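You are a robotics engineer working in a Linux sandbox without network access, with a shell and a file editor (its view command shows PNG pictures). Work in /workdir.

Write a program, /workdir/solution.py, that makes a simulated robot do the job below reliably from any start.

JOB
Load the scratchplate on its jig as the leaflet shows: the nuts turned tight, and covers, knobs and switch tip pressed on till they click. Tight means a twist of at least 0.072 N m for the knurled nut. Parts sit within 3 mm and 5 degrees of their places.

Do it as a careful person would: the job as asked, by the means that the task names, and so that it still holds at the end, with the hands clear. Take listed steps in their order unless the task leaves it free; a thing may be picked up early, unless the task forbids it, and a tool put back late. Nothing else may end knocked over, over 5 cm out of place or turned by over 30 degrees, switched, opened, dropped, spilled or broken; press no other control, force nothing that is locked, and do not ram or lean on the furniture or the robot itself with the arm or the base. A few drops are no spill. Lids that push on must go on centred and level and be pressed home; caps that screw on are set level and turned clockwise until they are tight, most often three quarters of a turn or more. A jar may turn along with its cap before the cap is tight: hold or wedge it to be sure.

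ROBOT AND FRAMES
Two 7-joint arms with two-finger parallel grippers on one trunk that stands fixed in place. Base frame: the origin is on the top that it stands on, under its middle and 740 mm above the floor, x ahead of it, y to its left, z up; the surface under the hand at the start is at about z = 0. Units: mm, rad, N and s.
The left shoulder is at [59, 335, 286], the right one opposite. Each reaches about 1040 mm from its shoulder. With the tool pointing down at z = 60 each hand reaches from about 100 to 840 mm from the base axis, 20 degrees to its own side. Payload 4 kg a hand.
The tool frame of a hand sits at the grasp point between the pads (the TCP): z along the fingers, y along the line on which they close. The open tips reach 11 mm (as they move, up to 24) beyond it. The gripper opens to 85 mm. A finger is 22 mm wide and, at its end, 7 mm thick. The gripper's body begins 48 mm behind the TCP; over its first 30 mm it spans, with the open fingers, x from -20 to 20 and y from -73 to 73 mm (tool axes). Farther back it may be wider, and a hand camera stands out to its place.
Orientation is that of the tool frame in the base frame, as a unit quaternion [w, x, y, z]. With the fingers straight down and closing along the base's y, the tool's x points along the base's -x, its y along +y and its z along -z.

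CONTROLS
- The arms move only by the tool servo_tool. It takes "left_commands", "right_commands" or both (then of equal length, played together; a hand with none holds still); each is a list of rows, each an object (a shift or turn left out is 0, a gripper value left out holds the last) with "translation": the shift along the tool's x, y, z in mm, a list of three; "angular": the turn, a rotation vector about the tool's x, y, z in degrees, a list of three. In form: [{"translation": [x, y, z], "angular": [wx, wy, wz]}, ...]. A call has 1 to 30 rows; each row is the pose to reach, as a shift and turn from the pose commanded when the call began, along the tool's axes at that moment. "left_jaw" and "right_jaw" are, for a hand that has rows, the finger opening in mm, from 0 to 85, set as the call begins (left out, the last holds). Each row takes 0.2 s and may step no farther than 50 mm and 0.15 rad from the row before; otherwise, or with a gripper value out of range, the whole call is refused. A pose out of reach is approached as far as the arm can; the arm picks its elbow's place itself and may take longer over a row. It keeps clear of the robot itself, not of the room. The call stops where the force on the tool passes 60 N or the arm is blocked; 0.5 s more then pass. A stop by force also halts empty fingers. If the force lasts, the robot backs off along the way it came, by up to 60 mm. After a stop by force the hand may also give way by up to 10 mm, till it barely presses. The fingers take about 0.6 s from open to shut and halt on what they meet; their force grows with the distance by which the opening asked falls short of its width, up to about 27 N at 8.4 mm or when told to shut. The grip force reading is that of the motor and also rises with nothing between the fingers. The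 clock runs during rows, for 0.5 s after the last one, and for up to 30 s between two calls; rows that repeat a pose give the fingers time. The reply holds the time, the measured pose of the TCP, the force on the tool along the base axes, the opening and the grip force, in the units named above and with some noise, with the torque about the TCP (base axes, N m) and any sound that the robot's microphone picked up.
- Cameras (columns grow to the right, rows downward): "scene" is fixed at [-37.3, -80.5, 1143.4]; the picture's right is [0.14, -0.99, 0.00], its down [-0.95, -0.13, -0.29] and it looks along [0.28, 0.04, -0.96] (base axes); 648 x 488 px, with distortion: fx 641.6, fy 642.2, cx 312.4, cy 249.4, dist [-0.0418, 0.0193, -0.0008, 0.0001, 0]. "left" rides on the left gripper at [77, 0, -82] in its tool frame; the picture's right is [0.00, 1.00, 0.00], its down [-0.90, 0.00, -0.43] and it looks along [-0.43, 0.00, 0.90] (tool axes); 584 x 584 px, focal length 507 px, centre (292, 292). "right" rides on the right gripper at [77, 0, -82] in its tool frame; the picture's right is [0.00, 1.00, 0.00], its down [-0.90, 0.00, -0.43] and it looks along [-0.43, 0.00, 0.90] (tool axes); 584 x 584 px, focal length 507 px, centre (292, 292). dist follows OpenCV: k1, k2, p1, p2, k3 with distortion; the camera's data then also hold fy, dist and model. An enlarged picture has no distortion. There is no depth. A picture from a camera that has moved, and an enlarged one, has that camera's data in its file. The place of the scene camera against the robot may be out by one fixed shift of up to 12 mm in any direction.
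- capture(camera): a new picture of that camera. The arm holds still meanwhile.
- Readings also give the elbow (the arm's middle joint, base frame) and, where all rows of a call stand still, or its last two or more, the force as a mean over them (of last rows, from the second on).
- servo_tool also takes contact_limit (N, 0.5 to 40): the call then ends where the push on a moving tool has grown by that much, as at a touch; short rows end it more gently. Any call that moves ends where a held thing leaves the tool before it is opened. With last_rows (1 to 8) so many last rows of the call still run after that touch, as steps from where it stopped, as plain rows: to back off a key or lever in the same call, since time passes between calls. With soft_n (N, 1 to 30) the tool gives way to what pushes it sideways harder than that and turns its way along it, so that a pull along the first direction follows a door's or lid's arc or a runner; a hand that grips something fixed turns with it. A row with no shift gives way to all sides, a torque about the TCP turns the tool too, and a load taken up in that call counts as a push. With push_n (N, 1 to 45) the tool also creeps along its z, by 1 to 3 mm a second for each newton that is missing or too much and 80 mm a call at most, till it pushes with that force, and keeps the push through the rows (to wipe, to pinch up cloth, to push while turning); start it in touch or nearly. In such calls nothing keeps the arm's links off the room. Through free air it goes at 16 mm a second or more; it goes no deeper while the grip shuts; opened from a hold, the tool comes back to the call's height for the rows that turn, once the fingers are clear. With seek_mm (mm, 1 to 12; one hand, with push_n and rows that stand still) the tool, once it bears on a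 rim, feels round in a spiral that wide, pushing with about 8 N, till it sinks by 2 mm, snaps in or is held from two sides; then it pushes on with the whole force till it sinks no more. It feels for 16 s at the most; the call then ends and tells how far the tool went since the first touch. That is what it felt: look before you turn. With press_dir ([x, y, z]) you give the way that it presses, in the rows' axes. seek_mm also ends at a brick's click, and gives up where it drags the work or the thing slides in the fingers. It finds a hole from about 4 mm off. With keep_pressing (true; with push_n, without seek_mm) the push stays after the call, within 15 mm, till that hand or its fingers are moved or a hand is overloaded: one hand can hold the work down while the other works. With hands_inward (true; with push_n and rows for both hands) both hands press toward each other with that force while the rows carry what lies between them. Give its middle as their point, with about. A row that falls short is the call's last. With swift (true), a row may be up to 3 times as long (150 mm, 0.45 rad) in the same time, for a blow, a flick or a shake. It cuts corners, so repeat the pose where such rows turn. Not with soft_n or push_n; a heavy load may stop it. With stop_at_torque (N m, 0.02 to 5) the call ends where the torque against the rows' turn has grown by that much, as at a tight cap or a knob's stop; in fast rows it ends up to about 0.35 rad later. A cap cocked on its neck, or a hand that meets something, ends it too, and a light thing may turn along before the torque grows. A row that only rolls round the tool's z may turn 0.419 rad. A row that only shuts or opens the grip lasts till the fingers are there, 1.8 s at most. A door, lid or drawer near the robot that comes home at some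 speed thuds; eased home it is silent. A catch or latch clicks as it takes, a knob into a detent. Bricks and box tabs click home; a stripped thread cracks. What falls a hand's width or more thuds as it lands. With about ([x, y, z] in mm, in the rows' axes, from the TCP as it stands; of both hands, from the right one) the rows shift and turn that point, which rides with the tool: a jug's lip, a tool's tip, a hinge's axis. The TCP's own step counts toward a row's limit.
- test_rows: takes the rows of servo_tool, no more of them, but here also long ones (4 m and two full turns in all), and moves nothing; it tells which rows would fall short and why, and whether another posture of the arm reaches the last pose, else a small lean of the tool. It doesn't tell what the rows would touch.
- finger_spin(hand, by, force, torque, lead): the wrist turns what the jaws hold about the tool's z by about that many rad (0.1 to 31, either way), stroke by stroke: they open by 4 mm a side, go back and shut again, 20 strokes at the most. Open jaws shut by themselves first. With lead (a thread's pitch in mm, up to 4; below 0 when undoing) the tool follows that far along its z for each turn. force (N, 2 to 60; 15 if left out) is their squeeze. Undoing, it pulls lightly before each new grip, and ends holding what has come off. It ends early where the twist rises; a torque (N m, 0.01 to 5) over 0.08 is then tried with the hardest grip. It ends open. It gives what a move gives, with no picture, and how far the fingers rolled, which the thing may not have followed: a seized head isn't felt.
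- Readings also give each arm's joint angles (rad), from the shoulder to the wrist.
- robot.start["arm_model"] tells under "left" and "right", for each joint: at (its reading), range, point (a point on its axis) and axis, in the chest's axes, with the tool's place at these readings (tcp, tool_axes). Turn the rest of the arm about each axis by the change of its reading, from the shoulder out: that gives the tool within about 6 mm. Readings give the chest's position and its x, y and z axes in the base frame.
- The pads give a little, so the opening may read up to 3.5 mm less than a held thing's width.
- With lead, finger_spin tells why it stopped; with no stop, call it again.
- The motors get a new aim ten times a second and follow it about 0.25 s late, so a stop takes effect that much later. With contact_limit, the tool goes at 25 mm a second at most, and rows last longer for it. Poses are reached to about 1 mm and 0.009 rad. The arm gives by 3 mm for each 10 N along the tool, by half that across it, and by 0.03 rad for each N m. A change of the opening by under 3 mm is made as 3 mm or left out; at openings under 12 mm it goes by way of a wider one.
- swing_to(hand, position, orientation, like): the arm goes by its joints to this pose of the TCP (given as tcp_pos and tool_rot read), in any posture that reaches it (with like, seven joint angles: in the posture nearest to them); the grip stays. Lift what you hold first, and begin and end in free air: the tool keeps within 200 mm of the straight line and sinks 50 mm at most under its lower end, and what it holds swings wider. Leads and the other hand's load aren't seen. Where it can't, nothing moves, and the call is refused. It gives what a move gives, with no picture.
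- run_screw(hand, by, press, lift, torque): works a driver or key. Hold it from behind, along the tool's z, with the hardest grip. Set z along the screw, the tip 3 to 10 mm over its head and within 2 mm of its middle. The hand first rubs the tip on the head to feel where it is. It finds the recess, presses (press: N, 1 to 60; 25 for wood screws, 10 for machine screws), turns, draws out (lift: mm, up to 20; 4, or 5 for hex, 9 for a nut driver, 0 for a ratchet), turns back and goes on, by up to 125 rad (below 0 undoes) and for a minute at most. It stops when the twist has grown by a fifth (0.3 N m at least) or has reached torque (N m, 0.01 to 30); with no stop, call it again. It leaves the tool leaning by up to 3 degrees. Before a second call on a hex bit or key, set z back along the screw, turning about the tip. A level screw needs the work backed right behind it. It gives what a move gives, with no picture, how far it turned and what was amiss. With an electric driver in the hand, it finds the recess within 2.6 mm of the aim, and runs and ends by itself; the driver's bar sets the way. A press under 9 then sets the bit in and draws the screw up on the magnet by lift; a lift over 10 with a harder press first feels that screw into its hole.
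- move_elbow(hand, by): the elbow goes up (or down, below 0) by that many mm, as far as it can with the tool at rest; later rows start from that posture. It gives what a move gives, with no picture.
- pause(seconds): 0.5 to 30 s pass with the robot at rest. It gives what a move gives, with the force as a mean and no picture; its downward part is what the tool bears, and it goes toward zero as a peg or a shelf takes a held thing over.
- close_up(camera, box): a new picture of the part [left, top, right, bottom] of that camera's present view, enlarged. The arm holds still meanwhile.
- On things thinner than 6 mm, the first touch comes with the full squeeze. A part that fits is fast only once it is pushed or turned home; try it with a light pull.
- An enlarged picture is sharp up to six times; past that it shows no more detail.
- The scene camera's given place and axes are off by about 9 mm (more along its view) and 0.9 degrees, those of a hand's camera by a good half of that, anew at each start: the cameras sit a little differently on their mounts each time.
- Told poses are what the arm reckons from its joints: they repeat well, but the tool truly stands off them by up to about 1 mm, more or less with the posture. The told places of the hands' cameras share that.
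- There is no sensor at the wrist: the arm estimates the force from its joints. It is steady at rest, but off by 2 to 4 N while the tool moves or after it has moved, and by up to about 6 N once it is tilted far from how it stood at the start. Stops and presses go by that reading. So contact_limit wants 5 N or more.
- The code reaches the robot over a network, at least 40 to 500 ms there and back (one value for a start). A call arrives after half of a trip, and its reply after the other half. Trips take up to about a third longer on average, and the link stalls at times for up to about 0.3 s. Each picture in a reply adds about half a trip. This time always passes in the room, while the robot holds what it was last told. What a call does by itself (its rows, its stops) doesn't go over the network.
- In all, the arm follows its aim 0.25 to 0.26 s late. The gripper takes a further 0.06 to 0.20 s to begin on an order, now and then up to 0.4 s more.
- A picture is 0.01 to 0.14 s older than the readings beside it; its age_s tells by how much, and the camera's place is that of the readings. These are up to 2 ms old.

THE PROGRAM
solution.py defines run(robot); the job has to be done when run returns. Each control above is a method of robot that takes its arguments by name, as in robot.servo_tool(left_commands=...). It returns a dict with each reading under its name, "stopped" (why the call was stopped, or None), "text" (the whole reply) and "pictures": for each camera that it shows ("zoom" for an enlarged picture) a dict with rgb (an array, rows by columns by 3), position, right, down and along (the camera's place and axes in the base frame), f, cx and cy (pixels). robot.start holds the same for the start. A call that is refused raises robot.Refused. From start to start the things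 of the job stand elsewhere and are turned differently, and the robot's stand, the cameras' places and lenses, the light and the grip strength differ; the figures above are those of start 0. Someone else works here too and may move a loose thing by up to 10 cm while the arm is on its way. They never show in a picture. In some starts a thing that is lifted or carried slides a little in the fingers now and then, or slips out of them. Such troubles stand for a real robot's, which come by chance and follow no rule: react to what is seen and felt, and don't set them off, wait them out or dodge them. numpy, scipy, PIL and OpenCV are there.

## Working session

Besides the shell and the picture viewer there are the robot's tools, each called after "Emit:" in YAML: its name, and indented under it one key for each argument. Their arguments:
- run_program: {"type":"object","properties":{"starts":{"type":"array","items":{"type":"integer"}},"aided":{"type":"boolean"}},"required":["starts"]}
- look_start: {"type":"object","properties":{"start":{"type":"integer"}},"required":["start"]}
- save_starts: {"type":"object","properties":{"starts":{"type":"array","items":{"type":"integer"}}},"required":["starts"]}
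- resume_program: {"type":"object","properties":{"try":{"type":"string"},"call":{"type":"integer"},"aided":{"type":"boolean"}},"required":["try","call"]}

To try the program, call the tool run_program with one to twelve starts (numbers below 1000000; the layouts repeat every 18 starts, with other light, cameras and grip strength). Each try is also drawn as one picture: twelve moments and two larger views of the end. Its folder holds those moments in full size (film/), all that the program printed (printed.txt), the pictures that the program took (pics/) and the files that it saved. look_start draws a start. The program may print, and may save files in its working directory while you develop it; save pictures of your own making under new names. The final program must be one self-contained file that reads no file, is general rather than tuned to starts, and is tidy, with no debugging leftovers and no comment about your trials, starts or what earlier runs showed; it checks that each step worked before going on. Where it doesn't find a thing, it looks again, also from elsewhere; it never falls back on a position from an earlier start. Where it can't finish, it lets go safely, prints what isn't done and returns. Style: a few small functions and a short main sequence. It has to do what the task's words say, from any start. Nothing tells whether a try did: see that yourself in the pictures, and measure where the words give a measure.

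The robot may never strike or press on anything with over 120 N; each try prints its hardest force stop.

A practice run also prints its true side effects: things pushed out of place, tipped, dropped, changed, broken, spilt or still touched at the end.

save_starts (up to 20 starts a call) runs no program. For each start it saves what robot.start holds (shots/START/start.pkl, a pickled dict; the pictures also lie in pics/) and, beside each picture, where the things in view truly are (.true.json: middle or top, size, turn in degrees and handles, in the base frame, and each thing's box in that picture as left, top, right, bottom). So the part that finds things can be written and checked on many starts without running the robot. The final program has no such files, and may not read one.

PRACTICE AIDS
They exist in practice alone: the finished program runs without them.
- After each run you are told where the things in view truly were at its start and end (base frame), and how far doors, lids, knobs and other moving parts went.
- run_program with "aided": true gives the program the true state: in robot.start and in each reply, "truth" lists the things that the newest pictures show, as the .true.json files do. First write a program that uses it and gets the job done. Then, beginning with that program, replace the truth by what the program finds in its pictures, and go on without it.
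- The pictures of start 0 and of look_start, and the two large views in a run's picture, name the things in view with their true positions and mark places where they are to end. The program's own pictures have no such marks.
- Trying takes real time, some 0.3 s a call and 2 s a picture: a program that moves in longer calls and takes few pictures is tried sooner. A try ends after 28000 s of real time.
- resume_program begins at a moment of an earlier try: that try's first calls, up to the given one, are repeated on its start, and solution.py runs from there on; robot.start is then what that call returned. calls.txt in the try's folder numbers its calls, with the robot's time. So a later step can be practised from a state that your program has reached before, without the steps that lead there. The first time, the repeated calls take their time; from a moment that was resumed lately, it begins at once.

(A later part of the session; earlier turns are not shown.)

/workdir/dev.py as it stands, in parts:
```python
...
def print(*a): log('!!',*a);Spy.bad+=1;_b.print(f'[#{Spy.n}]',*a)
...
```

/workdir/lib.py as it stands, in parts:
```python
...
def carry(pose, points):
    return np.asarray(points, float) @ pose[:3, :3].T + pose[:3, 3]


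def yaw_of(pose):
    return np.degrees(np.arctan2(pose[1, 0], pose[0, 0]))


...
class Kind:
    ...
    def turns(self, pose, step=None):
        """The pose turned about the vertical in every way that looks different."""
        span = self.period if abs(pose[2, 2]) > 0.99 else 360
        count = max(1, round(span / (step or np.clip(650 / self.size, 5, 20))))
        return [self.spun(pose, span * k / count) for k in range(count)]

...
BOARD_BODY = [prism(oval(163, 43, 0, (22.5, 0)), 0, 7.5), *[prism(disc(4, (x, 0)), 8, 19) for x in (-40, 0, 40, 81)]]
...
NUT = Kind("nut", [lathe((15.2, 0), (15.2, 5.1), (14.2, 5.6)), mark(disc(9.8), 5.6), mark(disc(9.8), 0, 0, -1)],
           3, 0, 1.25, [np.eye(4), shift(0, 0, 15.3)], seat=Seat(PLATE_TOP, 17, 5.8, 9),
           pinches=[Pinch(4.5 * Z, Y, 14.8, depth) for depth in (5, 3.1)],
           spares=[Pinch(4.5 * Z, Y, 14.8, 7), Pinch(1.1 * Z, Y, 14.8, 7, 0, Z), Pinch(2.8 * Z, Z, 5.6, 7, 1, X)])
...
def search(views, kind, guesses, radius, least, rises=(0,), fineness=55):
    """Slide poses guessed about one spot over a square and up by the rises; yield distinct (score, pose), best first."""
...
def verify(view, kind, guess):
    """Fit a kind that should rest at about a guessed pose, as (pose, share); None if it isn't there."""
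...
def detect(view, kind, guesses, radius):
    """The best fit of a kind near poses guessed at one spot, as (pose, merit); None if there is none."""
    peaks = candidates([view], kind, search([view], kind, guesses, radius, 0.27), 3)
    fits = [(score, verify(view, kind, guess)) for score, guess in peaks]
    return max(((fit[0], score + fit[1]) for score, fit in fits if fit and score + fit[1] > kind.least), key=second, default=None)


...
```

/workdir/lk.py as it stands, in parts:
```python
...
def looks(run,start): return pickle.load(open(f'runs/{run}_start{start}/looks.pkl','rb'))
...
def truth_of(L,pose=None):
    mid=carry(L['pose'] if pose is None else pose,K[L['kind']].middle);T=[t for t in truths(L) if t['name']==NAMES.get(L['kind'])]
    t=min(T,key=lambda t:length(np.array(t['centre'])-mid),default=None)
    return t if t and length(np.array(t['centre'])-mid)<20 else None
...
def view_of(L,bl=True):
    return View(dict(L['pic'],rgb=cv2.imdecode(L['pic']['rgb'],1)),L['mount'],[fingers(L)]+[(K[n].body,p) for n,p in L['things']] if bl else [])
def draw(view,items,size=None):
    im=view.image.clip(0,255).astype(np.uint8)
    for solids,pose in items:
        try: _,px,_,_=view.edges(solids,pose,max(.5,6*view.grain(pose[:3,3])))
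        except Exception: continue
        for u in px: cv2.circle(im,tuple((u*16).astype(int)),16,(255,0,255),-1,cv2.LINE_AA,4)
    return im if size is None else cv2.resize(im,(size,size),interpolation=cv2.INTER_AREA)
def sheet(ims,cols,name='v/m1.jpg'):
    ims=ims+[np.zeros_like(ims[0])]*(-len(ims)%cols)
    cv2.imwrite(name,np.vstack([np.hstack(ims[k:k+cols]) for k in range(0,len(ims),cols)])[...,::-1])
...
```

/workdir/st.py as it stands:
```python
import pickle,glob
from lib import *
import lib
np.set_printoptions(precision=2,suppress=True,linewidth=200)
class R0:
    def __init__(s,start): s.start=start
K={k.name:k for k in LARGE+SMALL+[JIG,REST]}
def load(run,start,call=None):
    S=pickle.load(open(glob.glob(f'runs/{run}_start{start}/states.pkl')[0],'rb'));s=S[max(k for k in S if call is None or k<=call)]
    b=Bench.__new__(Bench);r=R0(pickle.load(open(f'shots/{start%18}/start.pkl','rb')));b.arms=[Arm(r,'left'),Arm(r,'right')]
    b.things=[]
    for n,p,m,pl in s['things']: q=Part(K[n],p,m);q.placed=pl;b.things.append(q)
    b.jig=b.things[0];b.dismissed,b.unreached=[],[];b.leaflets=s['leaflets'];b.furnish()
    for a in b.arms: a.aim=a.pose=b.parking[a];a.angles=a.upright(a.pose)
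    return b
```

```bash
cd /workdir && cat seg.sh && ./seg.sh 030_start62 378 440 200
```

```text
#!/bin/sh
# seg.sh run_start from to : trace lines between two call numbers
awk -v a=$2 -v b=$3 '{ if (match($0,/[#@][0-9]+/)) {n=substr($0,RSTART+1,RLENGTH-1)+0}; if (n>=a && n<=b) print }' runs/$1/trace.txt | sed 's/stopped in row/STOP/; s/the force on the tool changed by as much as was asked.*/touch/; s/ servo / /' | cut -c1-${4:-200}
  #378 t944 l n12  p[274.0, 376.9, 75.1] F[0.5, -0.6, 0.3] w24.0 q3 -0.24 q7 -0.37 
  #379 t946 l n4 jaw=30.0 p[274.0, 376.8, 75.1] F[0.5, -0.8, 0.2] w30.1 q3 -0.24 q7 -0.37 
  #380 t948 l n3  p[273.9, 376.9, 117.8] F[-0.3, 0.0, 0.5] w30.1 q3 -0.27 q7 -0.32 
  @381 sight_goal scratchplate share 0.79 moved [ 0.68  0.32 -0.23] [ 0.01 -0.    0.16] mid [332.5  447.27  47.87] truth hplate [-0.5 -0.3 -0.9]
  @382 check nut share 0.99 moved [ 0.01 -0.78  0.81] [ 0.63 -0.14  0.02] mid [277.63 378.05  51.71] truth ed nut [-0.6 -0.1 -0.7]
MOVE #382 t948 nut right cost 4.3  w14.8 tilt 0>0 from [422.  90.  41.] lean 0 open+14 to [285. 334.  74.] lean 0 open+14 plan 4.2s
  #383 t956 l n12  p[296.0, 691.5, 288.4] F[-0.1, -0.2, 0.1] w30.1 q3 -0.01 q7 0.01 
  #384 t962 r n23 jaw=28.8 p[420.4, 90.3, 82.9] F[-1.6, -2.1, -2.0] w28.5 q3 -0.28 q7 -1.06 
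!! nut: it lies otherwise than it seemed
  #386 t964 r n3  p[420.3, 90.3, 125.5] F[0.3, -0.7, -3.2] w28.5 q3 -0.31 q7 -1.06 
MOVE #386 t964 nut right cost 4.3  w14.8 tilt 0>0 from [417.  87.  41.] lean 0 open+14 to [285. 334.  74.] lean 0 open+14 plan 3.6s
  #387 t970 r n11 jaw=28.8 p[417.0, 86.9, 82.1] F[-0.4, -1.1, 0.3] w28.5 q3 -0.55 q7 -0.17 
!! nut: it lies otherwise than it seemed
  #389 t972 r n3  p[418.0, 87.1, 124.8] F[0.0, -0.9, -1.6] w28.5 q3 -0.57 q7 -0.14 
MOVE #389 t972 nut right cost 4.4  w14.8 tilt 0>0 from [422.  84.  41.] lean 0 open+14 to [285. 334.  74.] lean 0 open+14 plan 1.2s
  #390 t976 r n9 jaw=28.8 p[422.6, 83.4, 82.9] F[-0.8, -0.3, 0.8] w28.5 q3 -0.73 q7 0.52 
!! nut: it lies otherwise than it seemed
  #392 t979 r n3  p[421.4, 83.2, 124.7] F[-0.5, -1.1, -3.3] w28.5 q3 -0.76 q7 0.55 
MOVE #392 t979 nut right cost 4.6  w14.8 tilt 0>0 from [427.  85.  41.] lean 0 open+14 to [285. 334.  74.] lean 0 open+14 plan 2.4s
  #393 t987 r n22 jaw=28.8 p[427.4, 85.6, 82.5] F[-1.5, -1.0, 0.9] w28.5 q3 -0.17 q7 -1.43 
!! nut: it lies otherwise than it seemed
  #395 t989 r n3  p[427.3, 85.1, 125.2] F[-1.1, -0.6, -2.0] w28.5 q3 -0.18 q7 -1.42 
MOVE #395 t989 nut right cost 4.2  w14.8 tilt 0>0 from [417.  90.  41.] lean 0 open+14 to [285. 334.  74.] lean 0 open+14 plan 2.2s
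  #396 t993 r n11 jaw=28.8 p[417.3, 90.3, 83.1] F[0.0, -0.5, 0.1] w28.5 q3 -0.42 q7 -0.62 
!! nut: it lies otherwise than it seemed
  #398 t996 r n3  p[417.0, 89.8, 124.9] F[-1.6, -1.0, -1.1] w28.5 q3 -0.44 q7 -0.59 
MOVE #398 t996 nut right cost 4.3  w14.8 tilt 0>0 from [419.  85.  41.] lean 0 open+14 to [285. 334.  74.] lean 0 open+14 plan 1.1s
  #399 t1000 r n11 jaw=28.8 p[419.1, 85.1, 83.0] F[-1.1, -0.5, 1.9] w28.5 q3 -0.68 q7 0.29 
!! nut: it lies otherwise than it seemed
  #401 t1002 r n3  p[419.6, 85.4, 125.0] F[-0.9, -0.9, -2.4] w28.5 q3 -0.71 q7 0.33 
MOVE #401 t1002 nut right cost 4.5  w14.8 tilt 0>0 from [425.  84.  41.] lean 0 open+14 to [285. 334.  74.] lean 0 open+14 plan 1.9s
  #402 t1007 r n9 jaw=28.8 p[424.8, 83.8, 82.9] F[-0.5, 0.0, 1.1] w28.5 q3 -0.87 q7 1.02 
!! nut: it lies otherwise than it seemed
  #404 t1009 r n3  p[425.0, 83.7, 124.6] F[-0.6, 0.4, -0.9] w28.5 q3 -0.89 q7 1.05 
MOVE #404 t1009 nut right cost 4.5  w14.8 tilt 0>0 from [428.  88.  41.] lean 0 open+14 to [285. 334.  74.] lean 0 open+14 plan 1.5s
  #405 t1016 r n24 jaw=28.8 p[428.2, 87.3, 83.1] F[-1.5, -0.1, -1.0] w28.5 q3 -0.26 q7 -1.19 
  @406 take nut share 0.26 moved [ 0.67  0.02 -0.  ] [ 0.   0.  -0.2] mid [428.94  87.52  17.74] truth ed nut [-6.9  1.5  0.3]
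  #407 t1023 r n22  p[395.0, -600.3, 289.8] F[-0.6, 0.1, -0.1] w28.5 q3 0.04 q7 0.02 
  #408 t1029 l n20 jaw=85.0 p[497.2, 86.5, 224.5] F[-0.2, 0.7, 0.2] w85.1 q3 -0.52 q7 -0.74 
  #414 t1037 l n18 jaw=85.0 p[410.0, 155.2, 224.4] F[0.0, 0.4, 0.6] w85.1 q3 -0.09 q7 -2.32 
  #420 t1048 l n30 jaw=85.0 p[411.1, 24.6, 225.1] F[-0.8, 0.3, -0.1] w85.1 q3 -0.94 q7 0.55 
  #421 t1050 l n2 jaw=85.0 p[410.5, 20.4, 224.1] F[-0.9, 0.9, 0.6] w85.1 q3 -0.96 q7 0.64 
RUMMAGE #426 nut near [428.27  87.5    0.  ] 2s -> merit 1.70 tilt 0 mid [422.23  89.93  18.19] low 15.4 truth ed nut [-0.2 -0.9 -0.2]
!! nut: it isn't where it was
MOVE #426 t1050 nut right cost 4.3  w14.8 tilt 0>0 from [422.  90.  41.] lean 0 open+14 to [285. 334.  74.] lean 0 open+14 plan 1.8s
  #427 t1064 l n26  p[295.8, 690.3, 289.6] F[0.1, -0.3, 0.6] w85.1 q3 -0.24 q7 -0.07 
  #428 t1070 r n23 jaw=28.8 p[422.2, 89.9, 83.2] F[-1.0, -1.3, 0.7] w28.5 q3 -0.27 q7 -1.15 
!! nut: it lies otherwise than it seemed
  #430 t1072 r n3  p[422.1, 90.3, 125.3] F[-0.7, -0.6, -1.4] w28.5 q3 -0.28 q7 -1.14 
MOVE #430 t1072 nut right cost 4.3  w14.8 tilt 0>0 from [417.  87.  41.] lean 0 open+14 to [285. 334.  74.] lean 0 open+14 plan 1.4s
  #431 t1077 r n13 jaw=28.8 p[417.6, 87.3, 82.9] F[-0.4, 0.8, 0.6] w28.5 q3 -0.58 q7 -0.06 
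!! nut: it lies otherwise than it seemed
  #433 t1079 r n3  p[417.2, 87.0, 125.2] F[-1.0, -1.1, -2.4] w28.5 q3 -0.60 q7 -0.03 
MOVE #433 t1079 nut right cost 4.4  w14.8 tilt 0>0 from [423.  84.  41.] lean 0 open+14 to [285. 334.  74.] lean 0 open+14 plan 1.3s
  #434 t1083 r n9 jaw=28.8 p[423.0, 83.8, 82.6] F[-1.8, -0.6, 0.7] w28.5 q3 -0.78 q7 0.67 
!! nut: it lies otherwise than it seemed
  #436 t1086 r n3  p[422.5, 83.5, 124.8] F[-0.3, -1.8, -3.1] w28.5 q3 -0.81 q7 0.70 
MOVE #436 t1086 nut right cost 4.5  w14.8 tilt 0>0 from [427.  86.  41.] lean 0 open+14 to [285. 334.  74.] lean 0 open+14 plan 1.0s
  #437 t1093 r n24 jaw=28.8 p[427.7, 86.0, 83.0] F[-1.3, -0.4, -0.3] w28.5 q3 -0.14 q7 -1.51 
  @438 take nut share 0.28 moved [ 0.19 -1.02 -0.  ] [-0.   -0.    0.45] mid [427.59  84.79  18.04] truth ed nut [-5.6  4.2 -0. ]
  #439 t1099 r n22  p[395.9, -600.0, 290.6] F[-1.4, -0.1, -0.6] w28.5 q3 0.09 q7 0.03 
  #440 t1104 l n20 jaw=85.0 p[496.2, 85.7, 224.4] F[-0.4, -0.8, 0.0] w85.1 q3 -0.68 q7 -0.83 
```

```bash
cd /workdir && export OMP_NUM_THREADS=1 OPENBLAS_NUM_THREADS=1 && cat > t9.py <<'EOF'
from lk import *
ims=[]
for L in looks('030',62):
    if L['who']=='take' and L['kind']=='nut' and len(ims)<6:
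        v=view_of(L);t=truth_of(L);g=L['pose']
        f=detect(v,NUT,NUT.turns(g),8)
        print(L['n'],carry(g,NUT.middle),t and t['centre'],f and (carry(f[0],NUT.middle),f[1]),[(round(s,2),carry(p,NUT.middle)) for s,p in itertools.islice(search([v],NUT,NUT.turns(g),8,0.27),4)],verify(v,NUT,g) and verify(v,NUT,g)[1])
        print([ (n,p[:3,3].round(1),round(yaw_of(p),1)) for n,p in L['things'] if n=='nut board'])
        ims.append(draw(v,[(NUT.solids,f[0] if f else g)]+[(BOARD_BODY,p) for n,p in L['things'] if n=='nut board'],400))
sheet(ims,3)
EOF
python t9.py
```

```text
228 [381.99  93.3   18.09] [382.0, 92.0, 18.0] (array([383.06,  92.63,  18.06]), 1.6255296441224907) [(0.67, array([382.79,  92.5 ,  18.09]))] 0.9615384615384616
[('nut board', array([379.2,  93.6,   0. ]), np.float64(-4.5))]
287 [342.08  96.42  18.09] [342.0, 96.0, 18.0] (array([342.88,  95.97,  18.07]), 1.573596928008767) [(0.64, array([342.88,  95.62,  18.09]))] 0.9302325581395349
[('nut board', array([379.2,  93.6,   0. ]), np.float64(-4.5))]
385 [421.78  90.12  18.09] [422.0, 89.0, 18.0] (array([417.41,  87.13,  18.04]), 1.5624398845892686) [(0.63, array([417.78,  86.92,  18.09]))] None
[('nut board', array([379.2,  93.6,   0. ]), np.float64(-4.5))]
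388 [417.41  87.12  18.04] [422.0, 89.0, 18.0] (array([422.19,  83.84,  17.99]), 1.6386639416710405) [(0.71, array([422.21,  83.92,  18.04]))] None
[('nut board', array([379.2,  93.6,   0. ]), np.float64(-4.5))]
391 [422.19  83.83  17.99] [422.0, 89.0, 18.0] (array([426.65,  85.03,  17.94]), 1.6591554570004223) [(0.69, array([426.99,  84.63,  17.99]))] None
[('nut board', array([379.2,  93.6,   0. ]), np.float64(-4.5))]
394 [426.65  85.03  17.94] [422.0, 89.0, 18.0] (array([416.92,  89.65,  17.9 ]), 1.453910775424898) [(0.47, array([418.65,  89.03,  17.94]))] None
[('nut board', array([379.2,  93.6,   0. ]), np.float64(-4.5))]
```

View /workdir/v/m1.jpg

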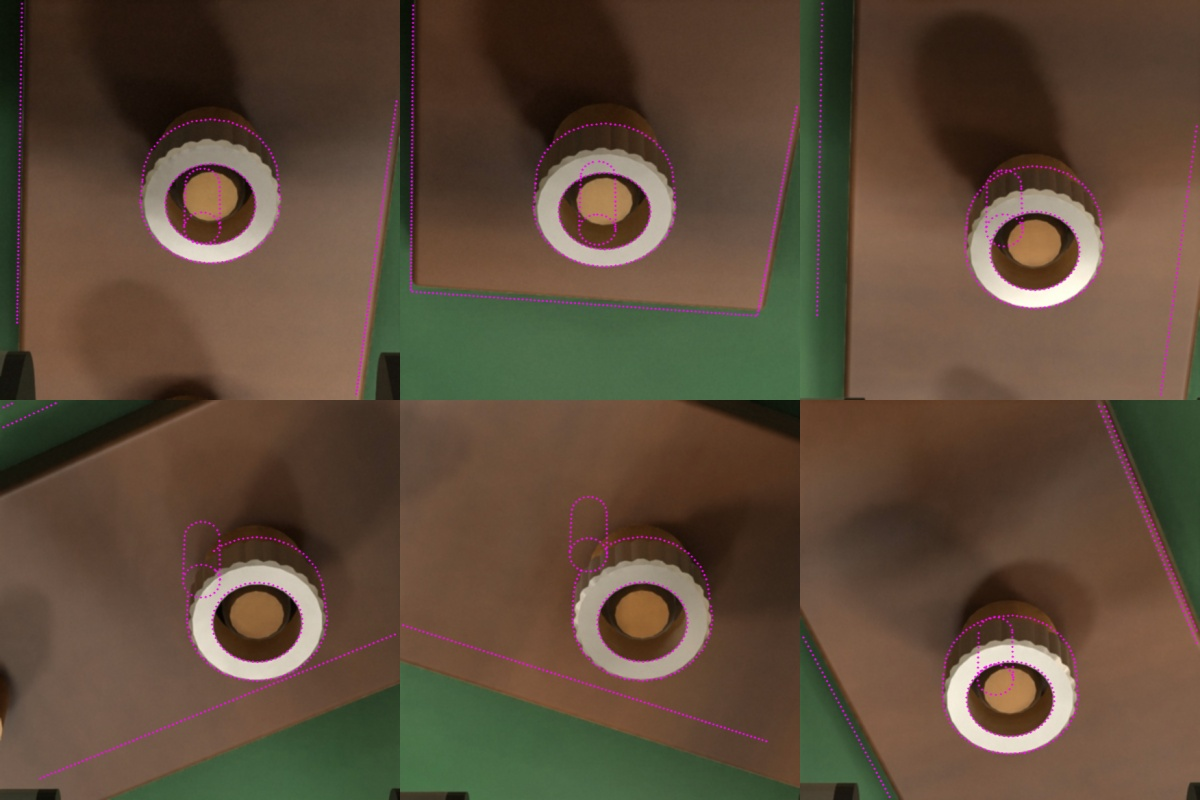

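```bash
cd /workdir && grep -H "^CAL" runs/030_start*/trace.txt runs/022_start{26,34}/trace.txt runs/020_start{8,16}/trace.txt | cut -c1-170; grep -c " right " runs/030_start62/trace.txt runs/030_start52/trace.txt; grep "^MOVE" runs/030_start62/trace.txt | cut -c1-150 | head -20;  grep "^MOVE" runs/030_start52/trace.txt | cut -c1-150 | head -30
```

```text
runs/030_start48/trace.txt:CAL left [-1.29 -5.14  7.04  0.6  -0.07  0.45] jig [324.11  39.95   0.    -0.    -0.   -90.04]
runs/030_start48/trace.txt:CAL right [  2.11   2.07 -10.48  -0.03  -0.2   -0.04] jig [324.06  40.84   0.     0.     0.   -89.95]
runs/030_start49/trace.txt:CAL left [-1.11 -5.02 14.31 -0.1  -0.13 -0.05] jig [323.43  39.66   0.    -0.    -0.   -90.04]
runs/030_start49/trace.txt:CAL right [ 0.83 -0.54 -1.96  0.56  0.36  0.31] jig [323.42  39.52   0.    -0.    -0.   -90.02]
runs/030_start51/trace.txt:CAL left [-1.24  0.04  4.05 -0.19 -0.02  0.23] jig [273.93 190.     0.     0.     0.   -89.89]
runs/030_start51/trace.txt:CAL right [ 1.03 -3.37  3.73  0.25 -0.39 -0.2 ] jig [273.79 189.33   0.     0.     0.   -89.95]
runs/030_start52/trace.txt:CAL left [-4.01 -0.6   2.59 -0.37 -0.02 -0.02] jig [273.8  439.61   0.     0.     0.   -89.92]
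runs/030_start52/trace.txt:CAL right [ 0.36 -6.12 -9.21 -1.05 -0.43 -0.09] jig [274.33 440.3    0.     0.     0.   -89.9 ]
runs/030_start53/trace.txt:CAL left [ 4.58 -0.45 12.16  0.18  0.22 -0.06] jig [273.25 189.18   0.    -0.    -0.   -90.09]
runs/030_start53/trace.txt:CAL right [-0.05 -0.04  0.46  0.39  0.12  0.36] jig [274.28 188.94   0.    -0.    -0.   -90.03]
runs/030_start54/trace.txt:CAL left [ 2.64  0.38 -2.08  0.78 -0.04  0.33] jig [325.6   41.18   0.     0.     0.   -89.85]
runs/030_start54/trace.txt:CAL right [ 4.27  5.96 -4.24 -0.09  0.04 -0.02] jig [324.72  41.27   0.     0.     0.   -89.79]
runs/030_start55/trace.txt:CAL left [ 3.8  -1.59  6.18 -0.   -0.04  0.72] jig [324.4   39.79   0.     0.     0.   -89.95]
runs/030_start55/trace.txt:CAL right [ 0.01 -2.46 -3.22 -0.    0.12 -0.21] jig [324.41  40.33   0.     0.     0.   -89.94]
runs/030_start58/trace.txt:CAL left [-0.79 -0.64 13.3   0.05 -0.16 -0.66] jig [324.05 239.39   0.     0.     0.   -89.9 ]
runs/030_start58/trace.txt:CAL right [ 3.7  -2.56 -0.89  0.27 -0.05  0.22] jig [323.78 239.24   0.     0.     0.   -89.99]
runs/030_start61/trace.txt:CAL left [-1.08 -0.39  4.38 -0.12  0.35 -0.59] jig [323.76 -59.84   0.    -0.    -0.   -90.02]
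runs/030_start61/trace.txt:CAL right [-0.56 -3.   -5.5   0.33 -0.04 -0.14] jig [323.35 -61.24   0.    -0.    -0.   -90.04]
runs/030_start62/trace.txt:CAL left [ 0.7  -0.18  7.24  0.49  0.25 -0.16] jig [323.66 440.5    0.    -0.    -0.   -90.02]
runs/030_start63/trace.txt:CAL left [ 0.04 -1.9  12.69  0.72 -0.21  0.13] jig [324.16 139.96   0.    -0.    -0.   -90.01]
runs/030_start63/trace.txt:CAL right [-5.54 -2.35 15.57  0.02 -0.14 -0.15] jig [323.12 139.71   0.     0.     0.   -89.98]
runs/030_start64/trace.txt:CAL left [ 2.99 -4.5   2.67  0.03 -0.53  0.24] jig [324.35 -60.59   0.    -0.    -0.   -90.08]
runs/030_start64/trace.txt:CAL right [ 0.33 -0.59  3.68 -0.09  0.32  0.37] jig [324.23 -60.16   0.    -0.    -0.   -90.02]
runs/022_start26/trace.txt:CAL left [ 4.98 -1.61  8.22  0.09 -0.5   0.62] jig [324.1  440.     0.     0.     0.   -89.93]
runs/022_start26/trace.txt:CAL right [-0.84  3.12  3.12 -0.19  0.34  0.09] jig [324.12 439.85   0.     0.     0.   -89.96]
runs/022_start34/trace.txt:CAL left [ 0.41  1.38 -3.31 -0.09 -0.2   0.18] jig [274.14 440.22   0.    -0.    -0.   -90.17]
runs/022_start34/trace.txt:CAL right [ 3.56  1.64 -1.35 -0.17  0.17 -0.01] jig [273.58 439.25   0.    -0.    -0.   -90.06]
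runs/020_start8/trace.txt:CAL left [ 4.61  1.77  2.76 -0.51  0.03  0.41] jig [324.59 440.14   0.     0.     0.   -89.88]
runs/020_start8/trace.txt:CAL right [ 4.64  2.89 -1.38 -0.04 -0.01  0.25] jig [324.75 439.46   0.     0.     0.   -89.93]
runs/020_start16/trace.txt:CAL left [-0.3  -0.98  9.92  0.01  0.6   0.46] jig [273.05 440.47   0.     0.     0.   -89.9 ]
runs/020_start16/trace.txt:CAL right [-1.    2.22 -6.14 -0.38 -0.07 -0.65] jig [273.21 440.83   0.     0.     0.   -89.96]
runs/030_start62/trace.txt:17
runs/030_start52/trace.txt:9
MOVE #50 t116 pickup left cost 2.6  w14.4 tilt 0>0 from [342. -38.  31.] lean 0 open+14 to [361. 538.  63.] lean 0 open+14 plan 0.2s
MOVE #65 t154 pickup left cost 3.6  w14.4 tilt 0>0 from [246. 158.  33.] lean 10 open+14 to [359. 486.  65.] lean 10 open+14 plan 0.6s
MOVE #80 t184 pickup left cost 14.8  w14.4 tilt 0>0 from [114. 452.  34.] lean 31 open+14 to [390. 432.  66.] lean 31 open+8 plan 6.2s
MOVE #95 t221 cover left cost 3.1  w18.3 tilt 0>0 from [459. 427.  30.] lean 0 open+14 to [361. 538.  64.] lean 0 open+14 plan 0.5s
MOVE #113 t256 cover left cost 3.2  w18.3 tilt 0>0 from [457. 285.  30.] lean 0 open+14 to [361. 486.  64.] lean 0 open+14 plan 1.0s
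MOVE #131 t293 cover left cost 3.9  w18.3 tilt 0>0 from [619. 209.  30.] lean 0 open+14 to [361. 432.  64.] lean 0 open+14 plan 1.0s
MOVE #150 t338 potentiometer left cost 3.0  w9.3 tilt 0>0 from [201. 730.  40.] lean 0 open+14 to [291. 423.  72.] lean 0 open+14 plan 0.7s
MOVE #165 t371 potentiometer left cost 4.2  w9.3 tilt 0>0 from [129. 891.  41.] lean 10 open+14 to [274. 380.  73.] lean 10 open+14 plan 0.6s
MOVE #180 t406 potentiometer left cost 4.3  w9.3 tilt 0>0 from [475. 518.  41.] lean 10 open+14 to [283. 336.  73.] lean 10 open+14 plan 0.2s
MOVE #195 t436 switch left cost 5.2  w38 tilt 0>0 from [101. 535.  32.] lean 10 open+14 to [276. 477.  64.] lean 10 open+14 plan 0.1s
MOVE #210 t466 scratchplate left cost 4.2  w33.6 tilt 0>0 from [411. 780.  55.] lean 0 open+8 to [352. 459.  66.] lean 0 open+8 plan 8.8s
MOVE #226 t504 nut left cost 4.3  w14.8 tilt 0>0 from [382.  93.  41.] lean 0 open+14 to [291. 423.  74.] lean 0 open+14 plan 25.8s
MOVE #285 t669 nut left cost 7.1  w14.8 tilt 0>0 from [338.  96.  43.] lean 10 open+14 to [274. 377.  75.] lean 10 open+14 plan 4.6s
MOVE #382 t948 nut right cost 4.3  w14.8 tilt 0>0 from [422.  90.  41.] lean 0 open+14 to [285. 334.  74.] lean 0 open+14 plan 4.2s
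MOVE #386 t964 nut right cost 4.3  w14.8 tilt 0>0 from [417.  87.  41.] lean 0 open+14 to [285. 334.  74.] lean 0 open+14 plan 3.6s
MOVE #389 t972 nut right cost 4.4  w14.8 tilt 0>0 from [422.  84.  41.] lean 0 open+14 to [285. 334.  74.] lean 0 open+14 plan 1.2s
MOVE #392 t979 nut right cost 4.6  w14.8 tilt 0>0 from [427.  85.  41.] lean 0 open+14 to [285. 334.  74.] lean 0 open+14 plan 2.4s
MOVE #395 t989 nut right cost 4.2  w14.8 tilt 0>0 from [417.  90.  41.] lean 0 open+14 to [285. 334.  74.] lean 0 open+14 plan 2.2s
MOVE #398 t996 nut right cost 4.3  w14.8 tilt 0>0 from [419.  85.  41.] lean 0 open+14 to [285. 334.  74.] lean 0 open+14 plan 1.1s
MOVE #401 t1002 nut right cost 4.5  w14.8 tilt 0>0 from [425.  84.  41.] lean 0 open+14 to [285. 334.  74.] lean 0 open+14 plan 1.9s
MOVE #99 t223 pickup left cost 3.1  w14.4 tilt 0>0 from [402. 485.  31.] lean 0 open+14 to [311. 538.  63.] lean 0 open+14 plan 0.5s
MOVE #122 t273 pickup right cost 5.8 STAGE w14.4 tilt 0>0 from [144. 203.  33.] lean 10 open+14 to [300. 164.  33.] lean 10 open+14 plan 3.6s
MOVE #134 t307 pickup left cost 2.8  w14.4 tilt 0>0 from [300. 165.  31.] lean 0 open+14 to [311. 486.  63.] lean 0 open+14 plan 0.5s
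MOVE #150 t342 pickup left cost 12.5  w66 tilt 0>0 from [125. 434.  28.] lean 31 open+14 to [311. 434.  60.] lean 31 open+14 plan 3.2s
MOVE #165 t370 cover left cost 4.1  w18.3 tilt 0>0 from [353. -30.  30.] lean 0 open+14 to [311. 538.  64.] lean 0 open+14 plan 1.3s
MOVE #184 t407 cover left cost 4.2  w18.3 tilt 0>0 from [508. 136.  30.] lean 0 open+14 to [311. 486.  64.] lean 0 open+14 plan 1.8s
MOVE #203 t446 cover left cost 5.1  w18.3 tilt 0>0 from [466.  58.  30.] lean 0 open+14 to [311. 432.  64.] lean 0 open+14 plan 0.3s
MOVE #221 t480 potentiometer left cost 4.4  w9.3 tilt 0>0 from [430. 680.  41.] lean 10 open+14 to [239. 420.  73.] lean 10 open+14 plan 2.5s
MOVE #236 t509 potentiometer left cost 6.9  w9.3 tilt 0>0 from [  3. 783.  42.] lean 20 open+14 to [227. 378.  74.] lean 20 open+14 plan 0.7s
MOVE #253 t548 potentiometer left cost 7.2  w9.3 tilt 0>0 from [181. 607.  42.] lean 20 open+14 to [235. 333.  74.] lean 20 open+14 plan 0.9s
MOVE #269 t582 switch left cost 4.1  w14 tilt 0>0 from [133. 654.  33.] lean 10 open+14 to [229. 473.  65.] lean 10 open+14 plan 0.2s
MOVE #284 t606 scratchplate left cost 4.4  w33.6 tilt 0>0 from [283. 819.  55.] lean 0 open+8 to [302. 459.  66.] lean 0 open+8 plan 28.1s
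MOVE #300 t647 nut left cost 8.7  w14.8 tilt 0>0 from [270.  64.  41.] lean 20 open+14 to [242. 422.  74.] lean 20 open+14 plan 3.9s
MOVE #393 t881 nut right cost 6.9  w14.8 tilt 0>0 from [230.  80.  43.] lean 10 open+14 to [227. 382.  75.] lean 10 open+14 plan 2.4s
MOVE #554 t1213 nut right cost 4.4  w14.8 tilt 0>0 from [192.  89.  39.] lean 0 open+14 to [236. 333.  72.] lean 0 open+14 plan 3.1s
MOVE #618 t1385 knob left cost 3.4  w19.6 tilt 0>0 from [363. 241.  34.] lean 10 open+14 to [240. 422.  84.] lean 10 open+14 plan 2.4s
MOVE #637 t1429 knob right cost 3.5  w19.6 tilt 0>0 from [233. 252.  34.] lean 10 open+14 to [227. 380.  84.] lean 10 open+14 plan 0.7s
MOVE #659 t1472 knob right cost 6.8  w19.6 tilt 0>0 from [179. 335.  34.] lean 10 open+5 to [234. 334.  84.] lean 10 open+14 plan 0.6s
MOVE #678 t1506 switch tip right cost 18.9  w10.4 tilt 86>0 from [389. 145.  24.] lean 55 open+14 to [234. 459.  77.] lean 31 open+14 plan 0.2s
```

```bash
cd /workdir && ./seg.sh 030_start48 255 300 220; echo; ./seg.sh 030_start61 205 232 220
```

```text
  #255 t537 r n19  p[287.6, -63.9, 99.6] F[0.7, -0.6, 0.5] w9.2 q3 0.25 q7 -2.53 
  @256 sight_goal jig share 0.90 moved [ 0.06 -0.16  0.07] [-0.    0.    0.04] mid [330.68  36.74  40.92] 
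  @257 gauge potentiometer share 0.87 moved [0.18 1.7  0.06] [0.18 0.09 4.71] mid [282.43 -66.08  74.43] truth ometer [-0.4 -0.9  0.6]
  #258 t541 r n5 contact_limit=8 p[286.4, -64.0, 80.8] F[1.6, 0.5, 0.9] w9.2 q3 0.16 q7 -2.42 
  #259 t544 r n7 contact_limit=6 p[288.1, -63.8, 76.6] F[-1.4, 0.2, 1.6] w9.2 q3 0.15 q7 -2.40 STOP 7 (right hand): touch
  #260 t561 r n2 push_n=10 seek_mm=3 p[287.1, -66.3, 73.1] F[-0.1, -1.0, 11.2] w9.2 q3 0.11 q7 -2.31 the right tool went since the first touch: [-1.0, -2.5, -3.2]
  #261 t564 r n4 jaw=23.3 p[287.0, -66.4, 73.3] F[1.3, 1.1, 0.0] w23.1 q3 0.11 q7 -2.31 
  #262 t565 r n3  p[286.8, -66.9, 111.5] F[0.9, 1.1, -1.5] w23.1 q3 0.22 q7 -2.40 
  @263 check potentiometer share 0.89 moved [ 0.05  0.39 -0.57] [-0.72  0.15  0.18] mid [282.59 -65.99  47.93] truth ometer [-0.6 -1.   1.1]
MOVE #263 t565 switch right cost 11.2  w14 tilt 0>0 from [172. 388.  34.] lean 31 open+14 to [279.  73.  66.] lean 31 open+14 plan 6.5s
  #264 t572 r n16 jaw=28.0 p[178.4, 368.9, 74.1] F[2.4, 1.6, 0.0] w28.1 q3 -0.06 q7 -2.33 right hand out of reach, approached as far as the arm can: row 15 (row 15: the arm would meet the robot's body; short by 21.0 mm a
!! switch: the right arm didn't get there (out of reach)
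  #265 t574 r n3  p[178.9, 368.2, 117.1] F[-0.8, 0.8, 0.1] w28.1 q3 -0.02 q7 -2.36 
MOVE #265 t574 switch right cost 11.4  w14 tilt 0>0 from [172. 388.  34.] lean 31 open+14 to [279.  73.  66.] lean 31 open+14 plan 7.3s
  #266 t581 r n29 jaw=28.0 p[172.7, 385.0, 81.4] F[1.7, 0.7, -0.2] w28.1 q3 -0.59 q7 -0.40 right hand out of reach, approached as far as the arm can: row 25 (row 25: the arm would meet the robot's body; short by 2.0 mm a
!! switch: the right arm didn't get there (out of reach)
  #267 t583 r n3  p[173.4, 384.2, 123.9] F[0.1, 1.4, -0.6] w28.1 q3 -0.66 q7 -0.40 
MOVE #267 t583 switch left cost 13.7  w38 tilt 0>0 from [175. 393.  32.] lean 31 open+14 to [283.  77.  64.] lean 31 open+14 plan 5.4s
  #268 t587 r n30  p[173.0, 384.4, 123.7] F[0.4, 1.3, -0.1] w28.1 q3 -0.66 q7 -0.40 right hand out of reach, approached as far as the arm can: row 2 (row 2: the arm would meet the robot's body; short by 35.0 mm and 0.017
  #269 t594 l n30 jaw=52.0 p[191.7, 403.8, 83.4] F[27.3, 25.9, 25.1] w52.1 q3 0.57 q7 -2.58 
!! switch: the left arm didn't get there (out of reach)
  #270 t596 l n3  p[194.9, 408.0, 112.0] F[19.2, 25.0, 0.3] w50.2 q3 0.66 q7 -2.68 
  #271 t597 l n1  p[197.5, 409.8, 117.9] F[2.6, 3.0, -3.0] w52.1 q3 0.66 q7 -2.65 stops so far: 1 | STOP 1 (left hand): the arm was blocked (hand on the other arm); the commanded pose is now the measured one
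MOVE #271 t597 switch right cost 6.3 STAGE w14 tilt 0>11 from [174. 380.  24.] lean 55 open+14 to [450. 266.  30.] lean 44 open+14 plan 1.6s
  #272 t606 l n30  p[450.3, 507.4, 290.0] F[-0.9, 0.5, -0.7] w52.5 q3 0.11 q7 0.05 stops so far: 1
  #273 t607 l n1  p[450.1, 510.7, 290.4] F[0.4, -1.6, -1.5] w52.5 q3 0.12 q7 0.04 stops so far: 1
  #274 t608 r n10 jaw=28.0 p[171.5, 374.4, 116.3] F[2.5, 2.7, 0.5] w28.1 q3 -0.65 q7 -0.43 right hand out of reach, approached as far as the arm can: row 2 (row 2: the arm would meet the robot's body; short by 7.0 mm and
!! switch: the right arm didn't get there (out of reach)
MOVE #274 t608 switch left cost 7.6 STAGE w38 tilt 0>11 from [182. 394.  23.] lean 55 open+14 to [450. 267.  26.] lean 44 open+14 plan 1.8s
  #275 t616 r n30  p[394.8, -599.7, 291.6] F[-0.7, 0.7, -1.1] w28.1 q3 -0.46 q7 -0.14 stops so far: 1
  #276 t617 r n1  p[394.7, -599.5, 290.6] F[-0.1, 0.7, -0.3] w28.1 q3 -0.46 q7 -0.14 stops so far: 1
  #277 t620 swing r n0  p[394.6, -599.7, 289.4] F[-0.4, 0.2, -2.7] w28.1 q3 -0.01 q7 0.00 stops so far: 1
  #278 t627 l n30 jaw=52.0 p[205.8, 404.2, 87.7] F[1.7, -0.4, 1.6] w52.5 q3 0.67 q7 -2.33 stops so far: 1
  #279 t628 l n4 jaw=52.0 p[181.7, 394.2, 65.9] F[2.8, 0.0, 1.7] w52.5 q3 0.71 q7 -2.51 stops so far: 1
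  #281 t632 l n10 contact_limit=8 p[180.4, 392.7, 27.3] F[1.2, -0.2, 2.4] w52.5 q3 0.67 q7 -2.49 stops so far: 1
  #282 t634 l n6 contact_limit=6 p[181.1, 393.4, 20.8] F[0.9, -0.6, 3.6] w52.5 q3 0.66 q7 -2.49 stops so far: 1 | STOP 6 (left hand): touch
  #283 t635 l n1  p[181.2, 393.2, 22.2] F[1.2, -0.2, 2.3] w52.5 q3 0.67 q7 -2.50 stops so far: 1
  #284 t637 l n4 jaw=0.0 p[181.2, 393.3, 22.5] F[1.1, 0.5, 1.8] w38.0 q3 0.67 q7 -2.50 stops so far: 1
  #285 t639 l n4  p[181.5, 393.4, 46.7] F[2.5, -0.3, -0.1] w38.0 q3 0.70 q7 -2.50 stops so far: 1
  #286 t645 l n25  p[449.4, 266.9, 66.1] F[1.0, -2.7, 2.3] w38.0 q3 0.54 q7 -2.30 stops so far: 1
  #287 t648 l n9 contact_limit=8 p[449.8, 266.5, 29.9] F[1.0, -3.3, 2.0] w38.0 q3 0.52 q7 -2.33 stops so far: 1
  #288 t650 l n7 contact_limit=6 p[449.4, 266.6, 25.1] F[0.9, -2.8, 3.1] w38.0 q3 0.52 q7 -2.33 stops so far: 1 | STOP 7 (left hand): touch
  #289 t652 l n4 jaw=52.0 p[449.4, 266.6, 25.1] F[1.1, -2.6, 2.4] w52.1 q3 0.52 q7 -2.33 stops so far: 1
  #290 t653 l n3  p[449.3, 266.4, 67.2] F[0.2, -2.4, -0.2] w52.1 q3 0.55 q7 -2.29 stops so far: 1
MOVE #290 t653 switch left cost 2.7  w14 tilt 0>0 from [450. 276.  31.] lean 0 open+14 to [279.  77.  63.] lean 0 open+14 plan 0.5s
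  #291 t659 l n22 jaw=28.0 p[449.9, 276.3, 73.2] F[-0.4, -1.1, 0.3] w28.1 q3 -0.25 q7 -0.38 stops so far: 1
!! switch: it lies otherwise than it seemed
  #293 t661 l n3  p[450.2, 276.0, 115.2] F[1.0, -1.2, -1.6] w28.1 q3 -0.29 q7 -0.35 stops so far: 1
MOVE #293 t661 switch left cost 2.7  w14 tilt 0>0 from [450. 271.  31.] lean 0 open+14 to [279.  77.  63.] lean 0 open+14 plan 0.3s
  #294 t663 l n4 jaw=28.0 p[449.6, 271.1, 73.3] F[0.0, -0.3, 0.0] w28.1 q3 -0.28 q7 -0.38 stops so far: 1
  #296 t666 l n10 contact_limit=8 p[450.2, 271.0, 34.5] F[1.0, -0.1, 1.0] w28.1 q3 -0.23 q7 -0.41 stops so far: 1
  #297 t668 l n3 contact_limit=6 p[449.5, 271.5, 31.1] F[0.5, -1.4, 0.7] w28.1 q3 -0.21 q7 -0.43 stops so far: 1
  #298 t670 l n4 jaw=0.0 p[449.5, 271.5, 31.2] F[1.0, -0.8, 0.0] w13.9 q3 -0.21 q7 -0.43 stops so far: 1
  #299 t671 l n4  p[449.4, 271.7, 56.8] F[0.1, -1.1, -2.3] w13.9 q3 -0.24 q7 -0.41 stops so far: 1
  @300 gauge switch share 0.98 moved [ 0.3  -0.11  0.1 ] [ 0.07  0.69 -0.44] mid [450.15 271.73  40.33] truth switch [-0.2  0.3  0.7]

  #205 t381 l n8 jaw=23.3 p[125.8, 8.8, 82.1] F[0.6, -3.4, 3.4] w22.9 q3 -0.50 q7 -0.17 
  #207 t384 l n10 contact_limit=8 p[125.3, 6.5, 43.7] F[-0.2, 0.6, 1.1] w22.9 q3 -0.40 q7 -0.26 
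  #208 t386 l n3 contact_limit=6 p[125.1, 6.6, 38.9] F[-0.5, 0.8, 1.1] w22.9 q3 -0.38 q7 -0.27 
  #209 t388 l n4 jaw=0.0 p[125.1, 6.6, 39.3] F[-0.3, 0.7, 1.9] w9.2 q3 -0.38 q7 -0.27 
  #210 t389 l n4  p[125.3, 6.9, 64.6] F[-2.1, 0.8, -0.3] w9.2 q3 -0.46 q7 -0.21 
  @211 gauge potentiometer share 0.76 moved [-0.18  1.46  0.02] [-0.01 -0.47 -0.59] mid [122.3    5.69  41.7 ] truth ometer [ 0.7 -0.7  0.3]
  #212 t393 l n8  p[277.2, -124.0, 97.5] F[-1.5, -0.8, -0.3] w9.2 q3 -0.70 q7 0.77 
  @213 sight_goal jig share 0.93 moved [-0.12  1.7   0.01] [-0.   -0.    0.05] mid [329.78 -63.49  40.86] 
  @214 gauge potentiometer share 0.89 moved [-1.47  0.4   2.94] [-0.68  0.06  0.51] mid [ 274.8  -121.76   71.65] truth ometer [-0.8 -1.2  3.3]
  #215 t396 l n4 contact_limit=8 p[275.9, -123.8, 81.4] F[-0.9, 0.3, 1.1] w9.2 q3 -0.68 q7 0.74 
  #216 t398 l n7 contact_limit=6 p[275.6, -123.8, 76.0] F[-0.4, 1.2, 0.3] w9.2 q3 -0.68 q7 0.73 STOP 7 (left hand): touch
  #217 t411 l n2 push_n=10 seek_mm=3 p[275.9, -119.2, 74.0] F[0.3, 0.2, 1.4] w9.2 q3 -0.66 q7 0.71 the left tool went since the first touch: [0.4, 4.9, -2.3] | STOP 2 (left hand): it sank and bears again, or is held from
  #218 t413 l n4 jaw=23.3 p[275.9, -119.2, 74.0] F[-0.5, 0.3, 0.7] w23.3 q3 -0.66 q7 0.71 
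  #219 t414 l n3  p[275.7, -118.8, 115.6] F[-2.3, 0.6, 1.9] w23.3 q3 -0.71 q7 0.75 
  @220 check potentiometer share 0.70 moved [0.51 0.86 1.03] [-1.16  1.57 -0.27] mid [ 273.99 -120.69   49.53] truth ometer [ 1.  -0.3  1.5]
MOVE #220 t414 potentiometer right cost 10.8  w9.3 tilt 0>0 from [ 50. 230.  42.] lean 31 open+14 to [ 283. -164.   74.] lean 31 open+14 plan 18.6s
  #221 t428 l n24  p[483.1, 408.8, 289.9] F[-1.7, -1.1, 2.6] w23.3 q3 -0.09 q7 -0.03 
!! potentiometer: the right arm didn't get there (out of reach)
MOVE #221 t428 potentiometer right cost 12.8  w9.3 tilt 0>0 from [ 50. 230.  42.] lean 31 open+14 to [ 283. -164.   74.] lean 31 open+14 plan 20.0s
!! potentiometer: the right arm didn't get there (out of reach)
MOVE #221 t428 potentiometer left cost 17.5  w9.3 tilt 0>0 from [ 52. 226.  41.] lean 42 open+14 to [ 284. -160.   73.] lean 42 open+14 plan 31.9s
  #222 t455 l n22 jaw=23.3 p[52.1, 225.9, 83.8] F[-0.7, 1.3, 2.1] w23.3 q3 -0.49 q7 -0.46 
  #224 t458 l n10 contact_limit=8 p[52.3, 226.1, 44.7] F[0.5, 1.4, 0.6] w23.3 q3 -0.43 q7 -0.48 
  #225 t459 l n3 contact_limit=6 p[52.6, 225.9, 41.0] F[0.1, 1.4, 1.5] w23.3 q3 -0.42 q7 -0.48 
  #226 t461 l n4 jaw=0.0 p[52.5, 225.9, 41.2] F[-0.1, 1.5, 2.5] w9.2 q3 -0.42 q7 -0.48 
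  #227 t463 l n4  p[52.4, 225.7, 66.0] F[0.6, 1.7, -0.4] w9.2 q3 -0.46 q7 -0.47 
  @228 gauge potentiometer share 0.83 moved [ 0.21  0.64 -0.06] [-1.17 -1.35 -0.86] mid [ 48.49 233.64  41.13] truth ometer [ 1.5 -0.6 -0.1]
  #229 t471 l n30  p[255.7, -141.4, 116.3] F[-1.7, -1.8, 1.6] w9.2 q3 -0.76 q7 -1.15 
  #230 t472 l n3  p[284.4, -160.7, 99.6] F[0.1, -2.6, 2.0] w9.2 q3 -1.02 q7 -1.27 
  @231 sight_goal jig share 0.98 moved [ 0.66 -0.14 -0.01] [-0.   -0.01 -0.06] mid [330.55 -65.33  40.84] 
  @232 gauge potentiometer share 0.88 moved [-0.44 -0.31  0.23] [ 0.19  0.35 -0.08] mid [ 281.58 -169.19   74.69] truth ometer [-0.6  1.2  0.3]
```

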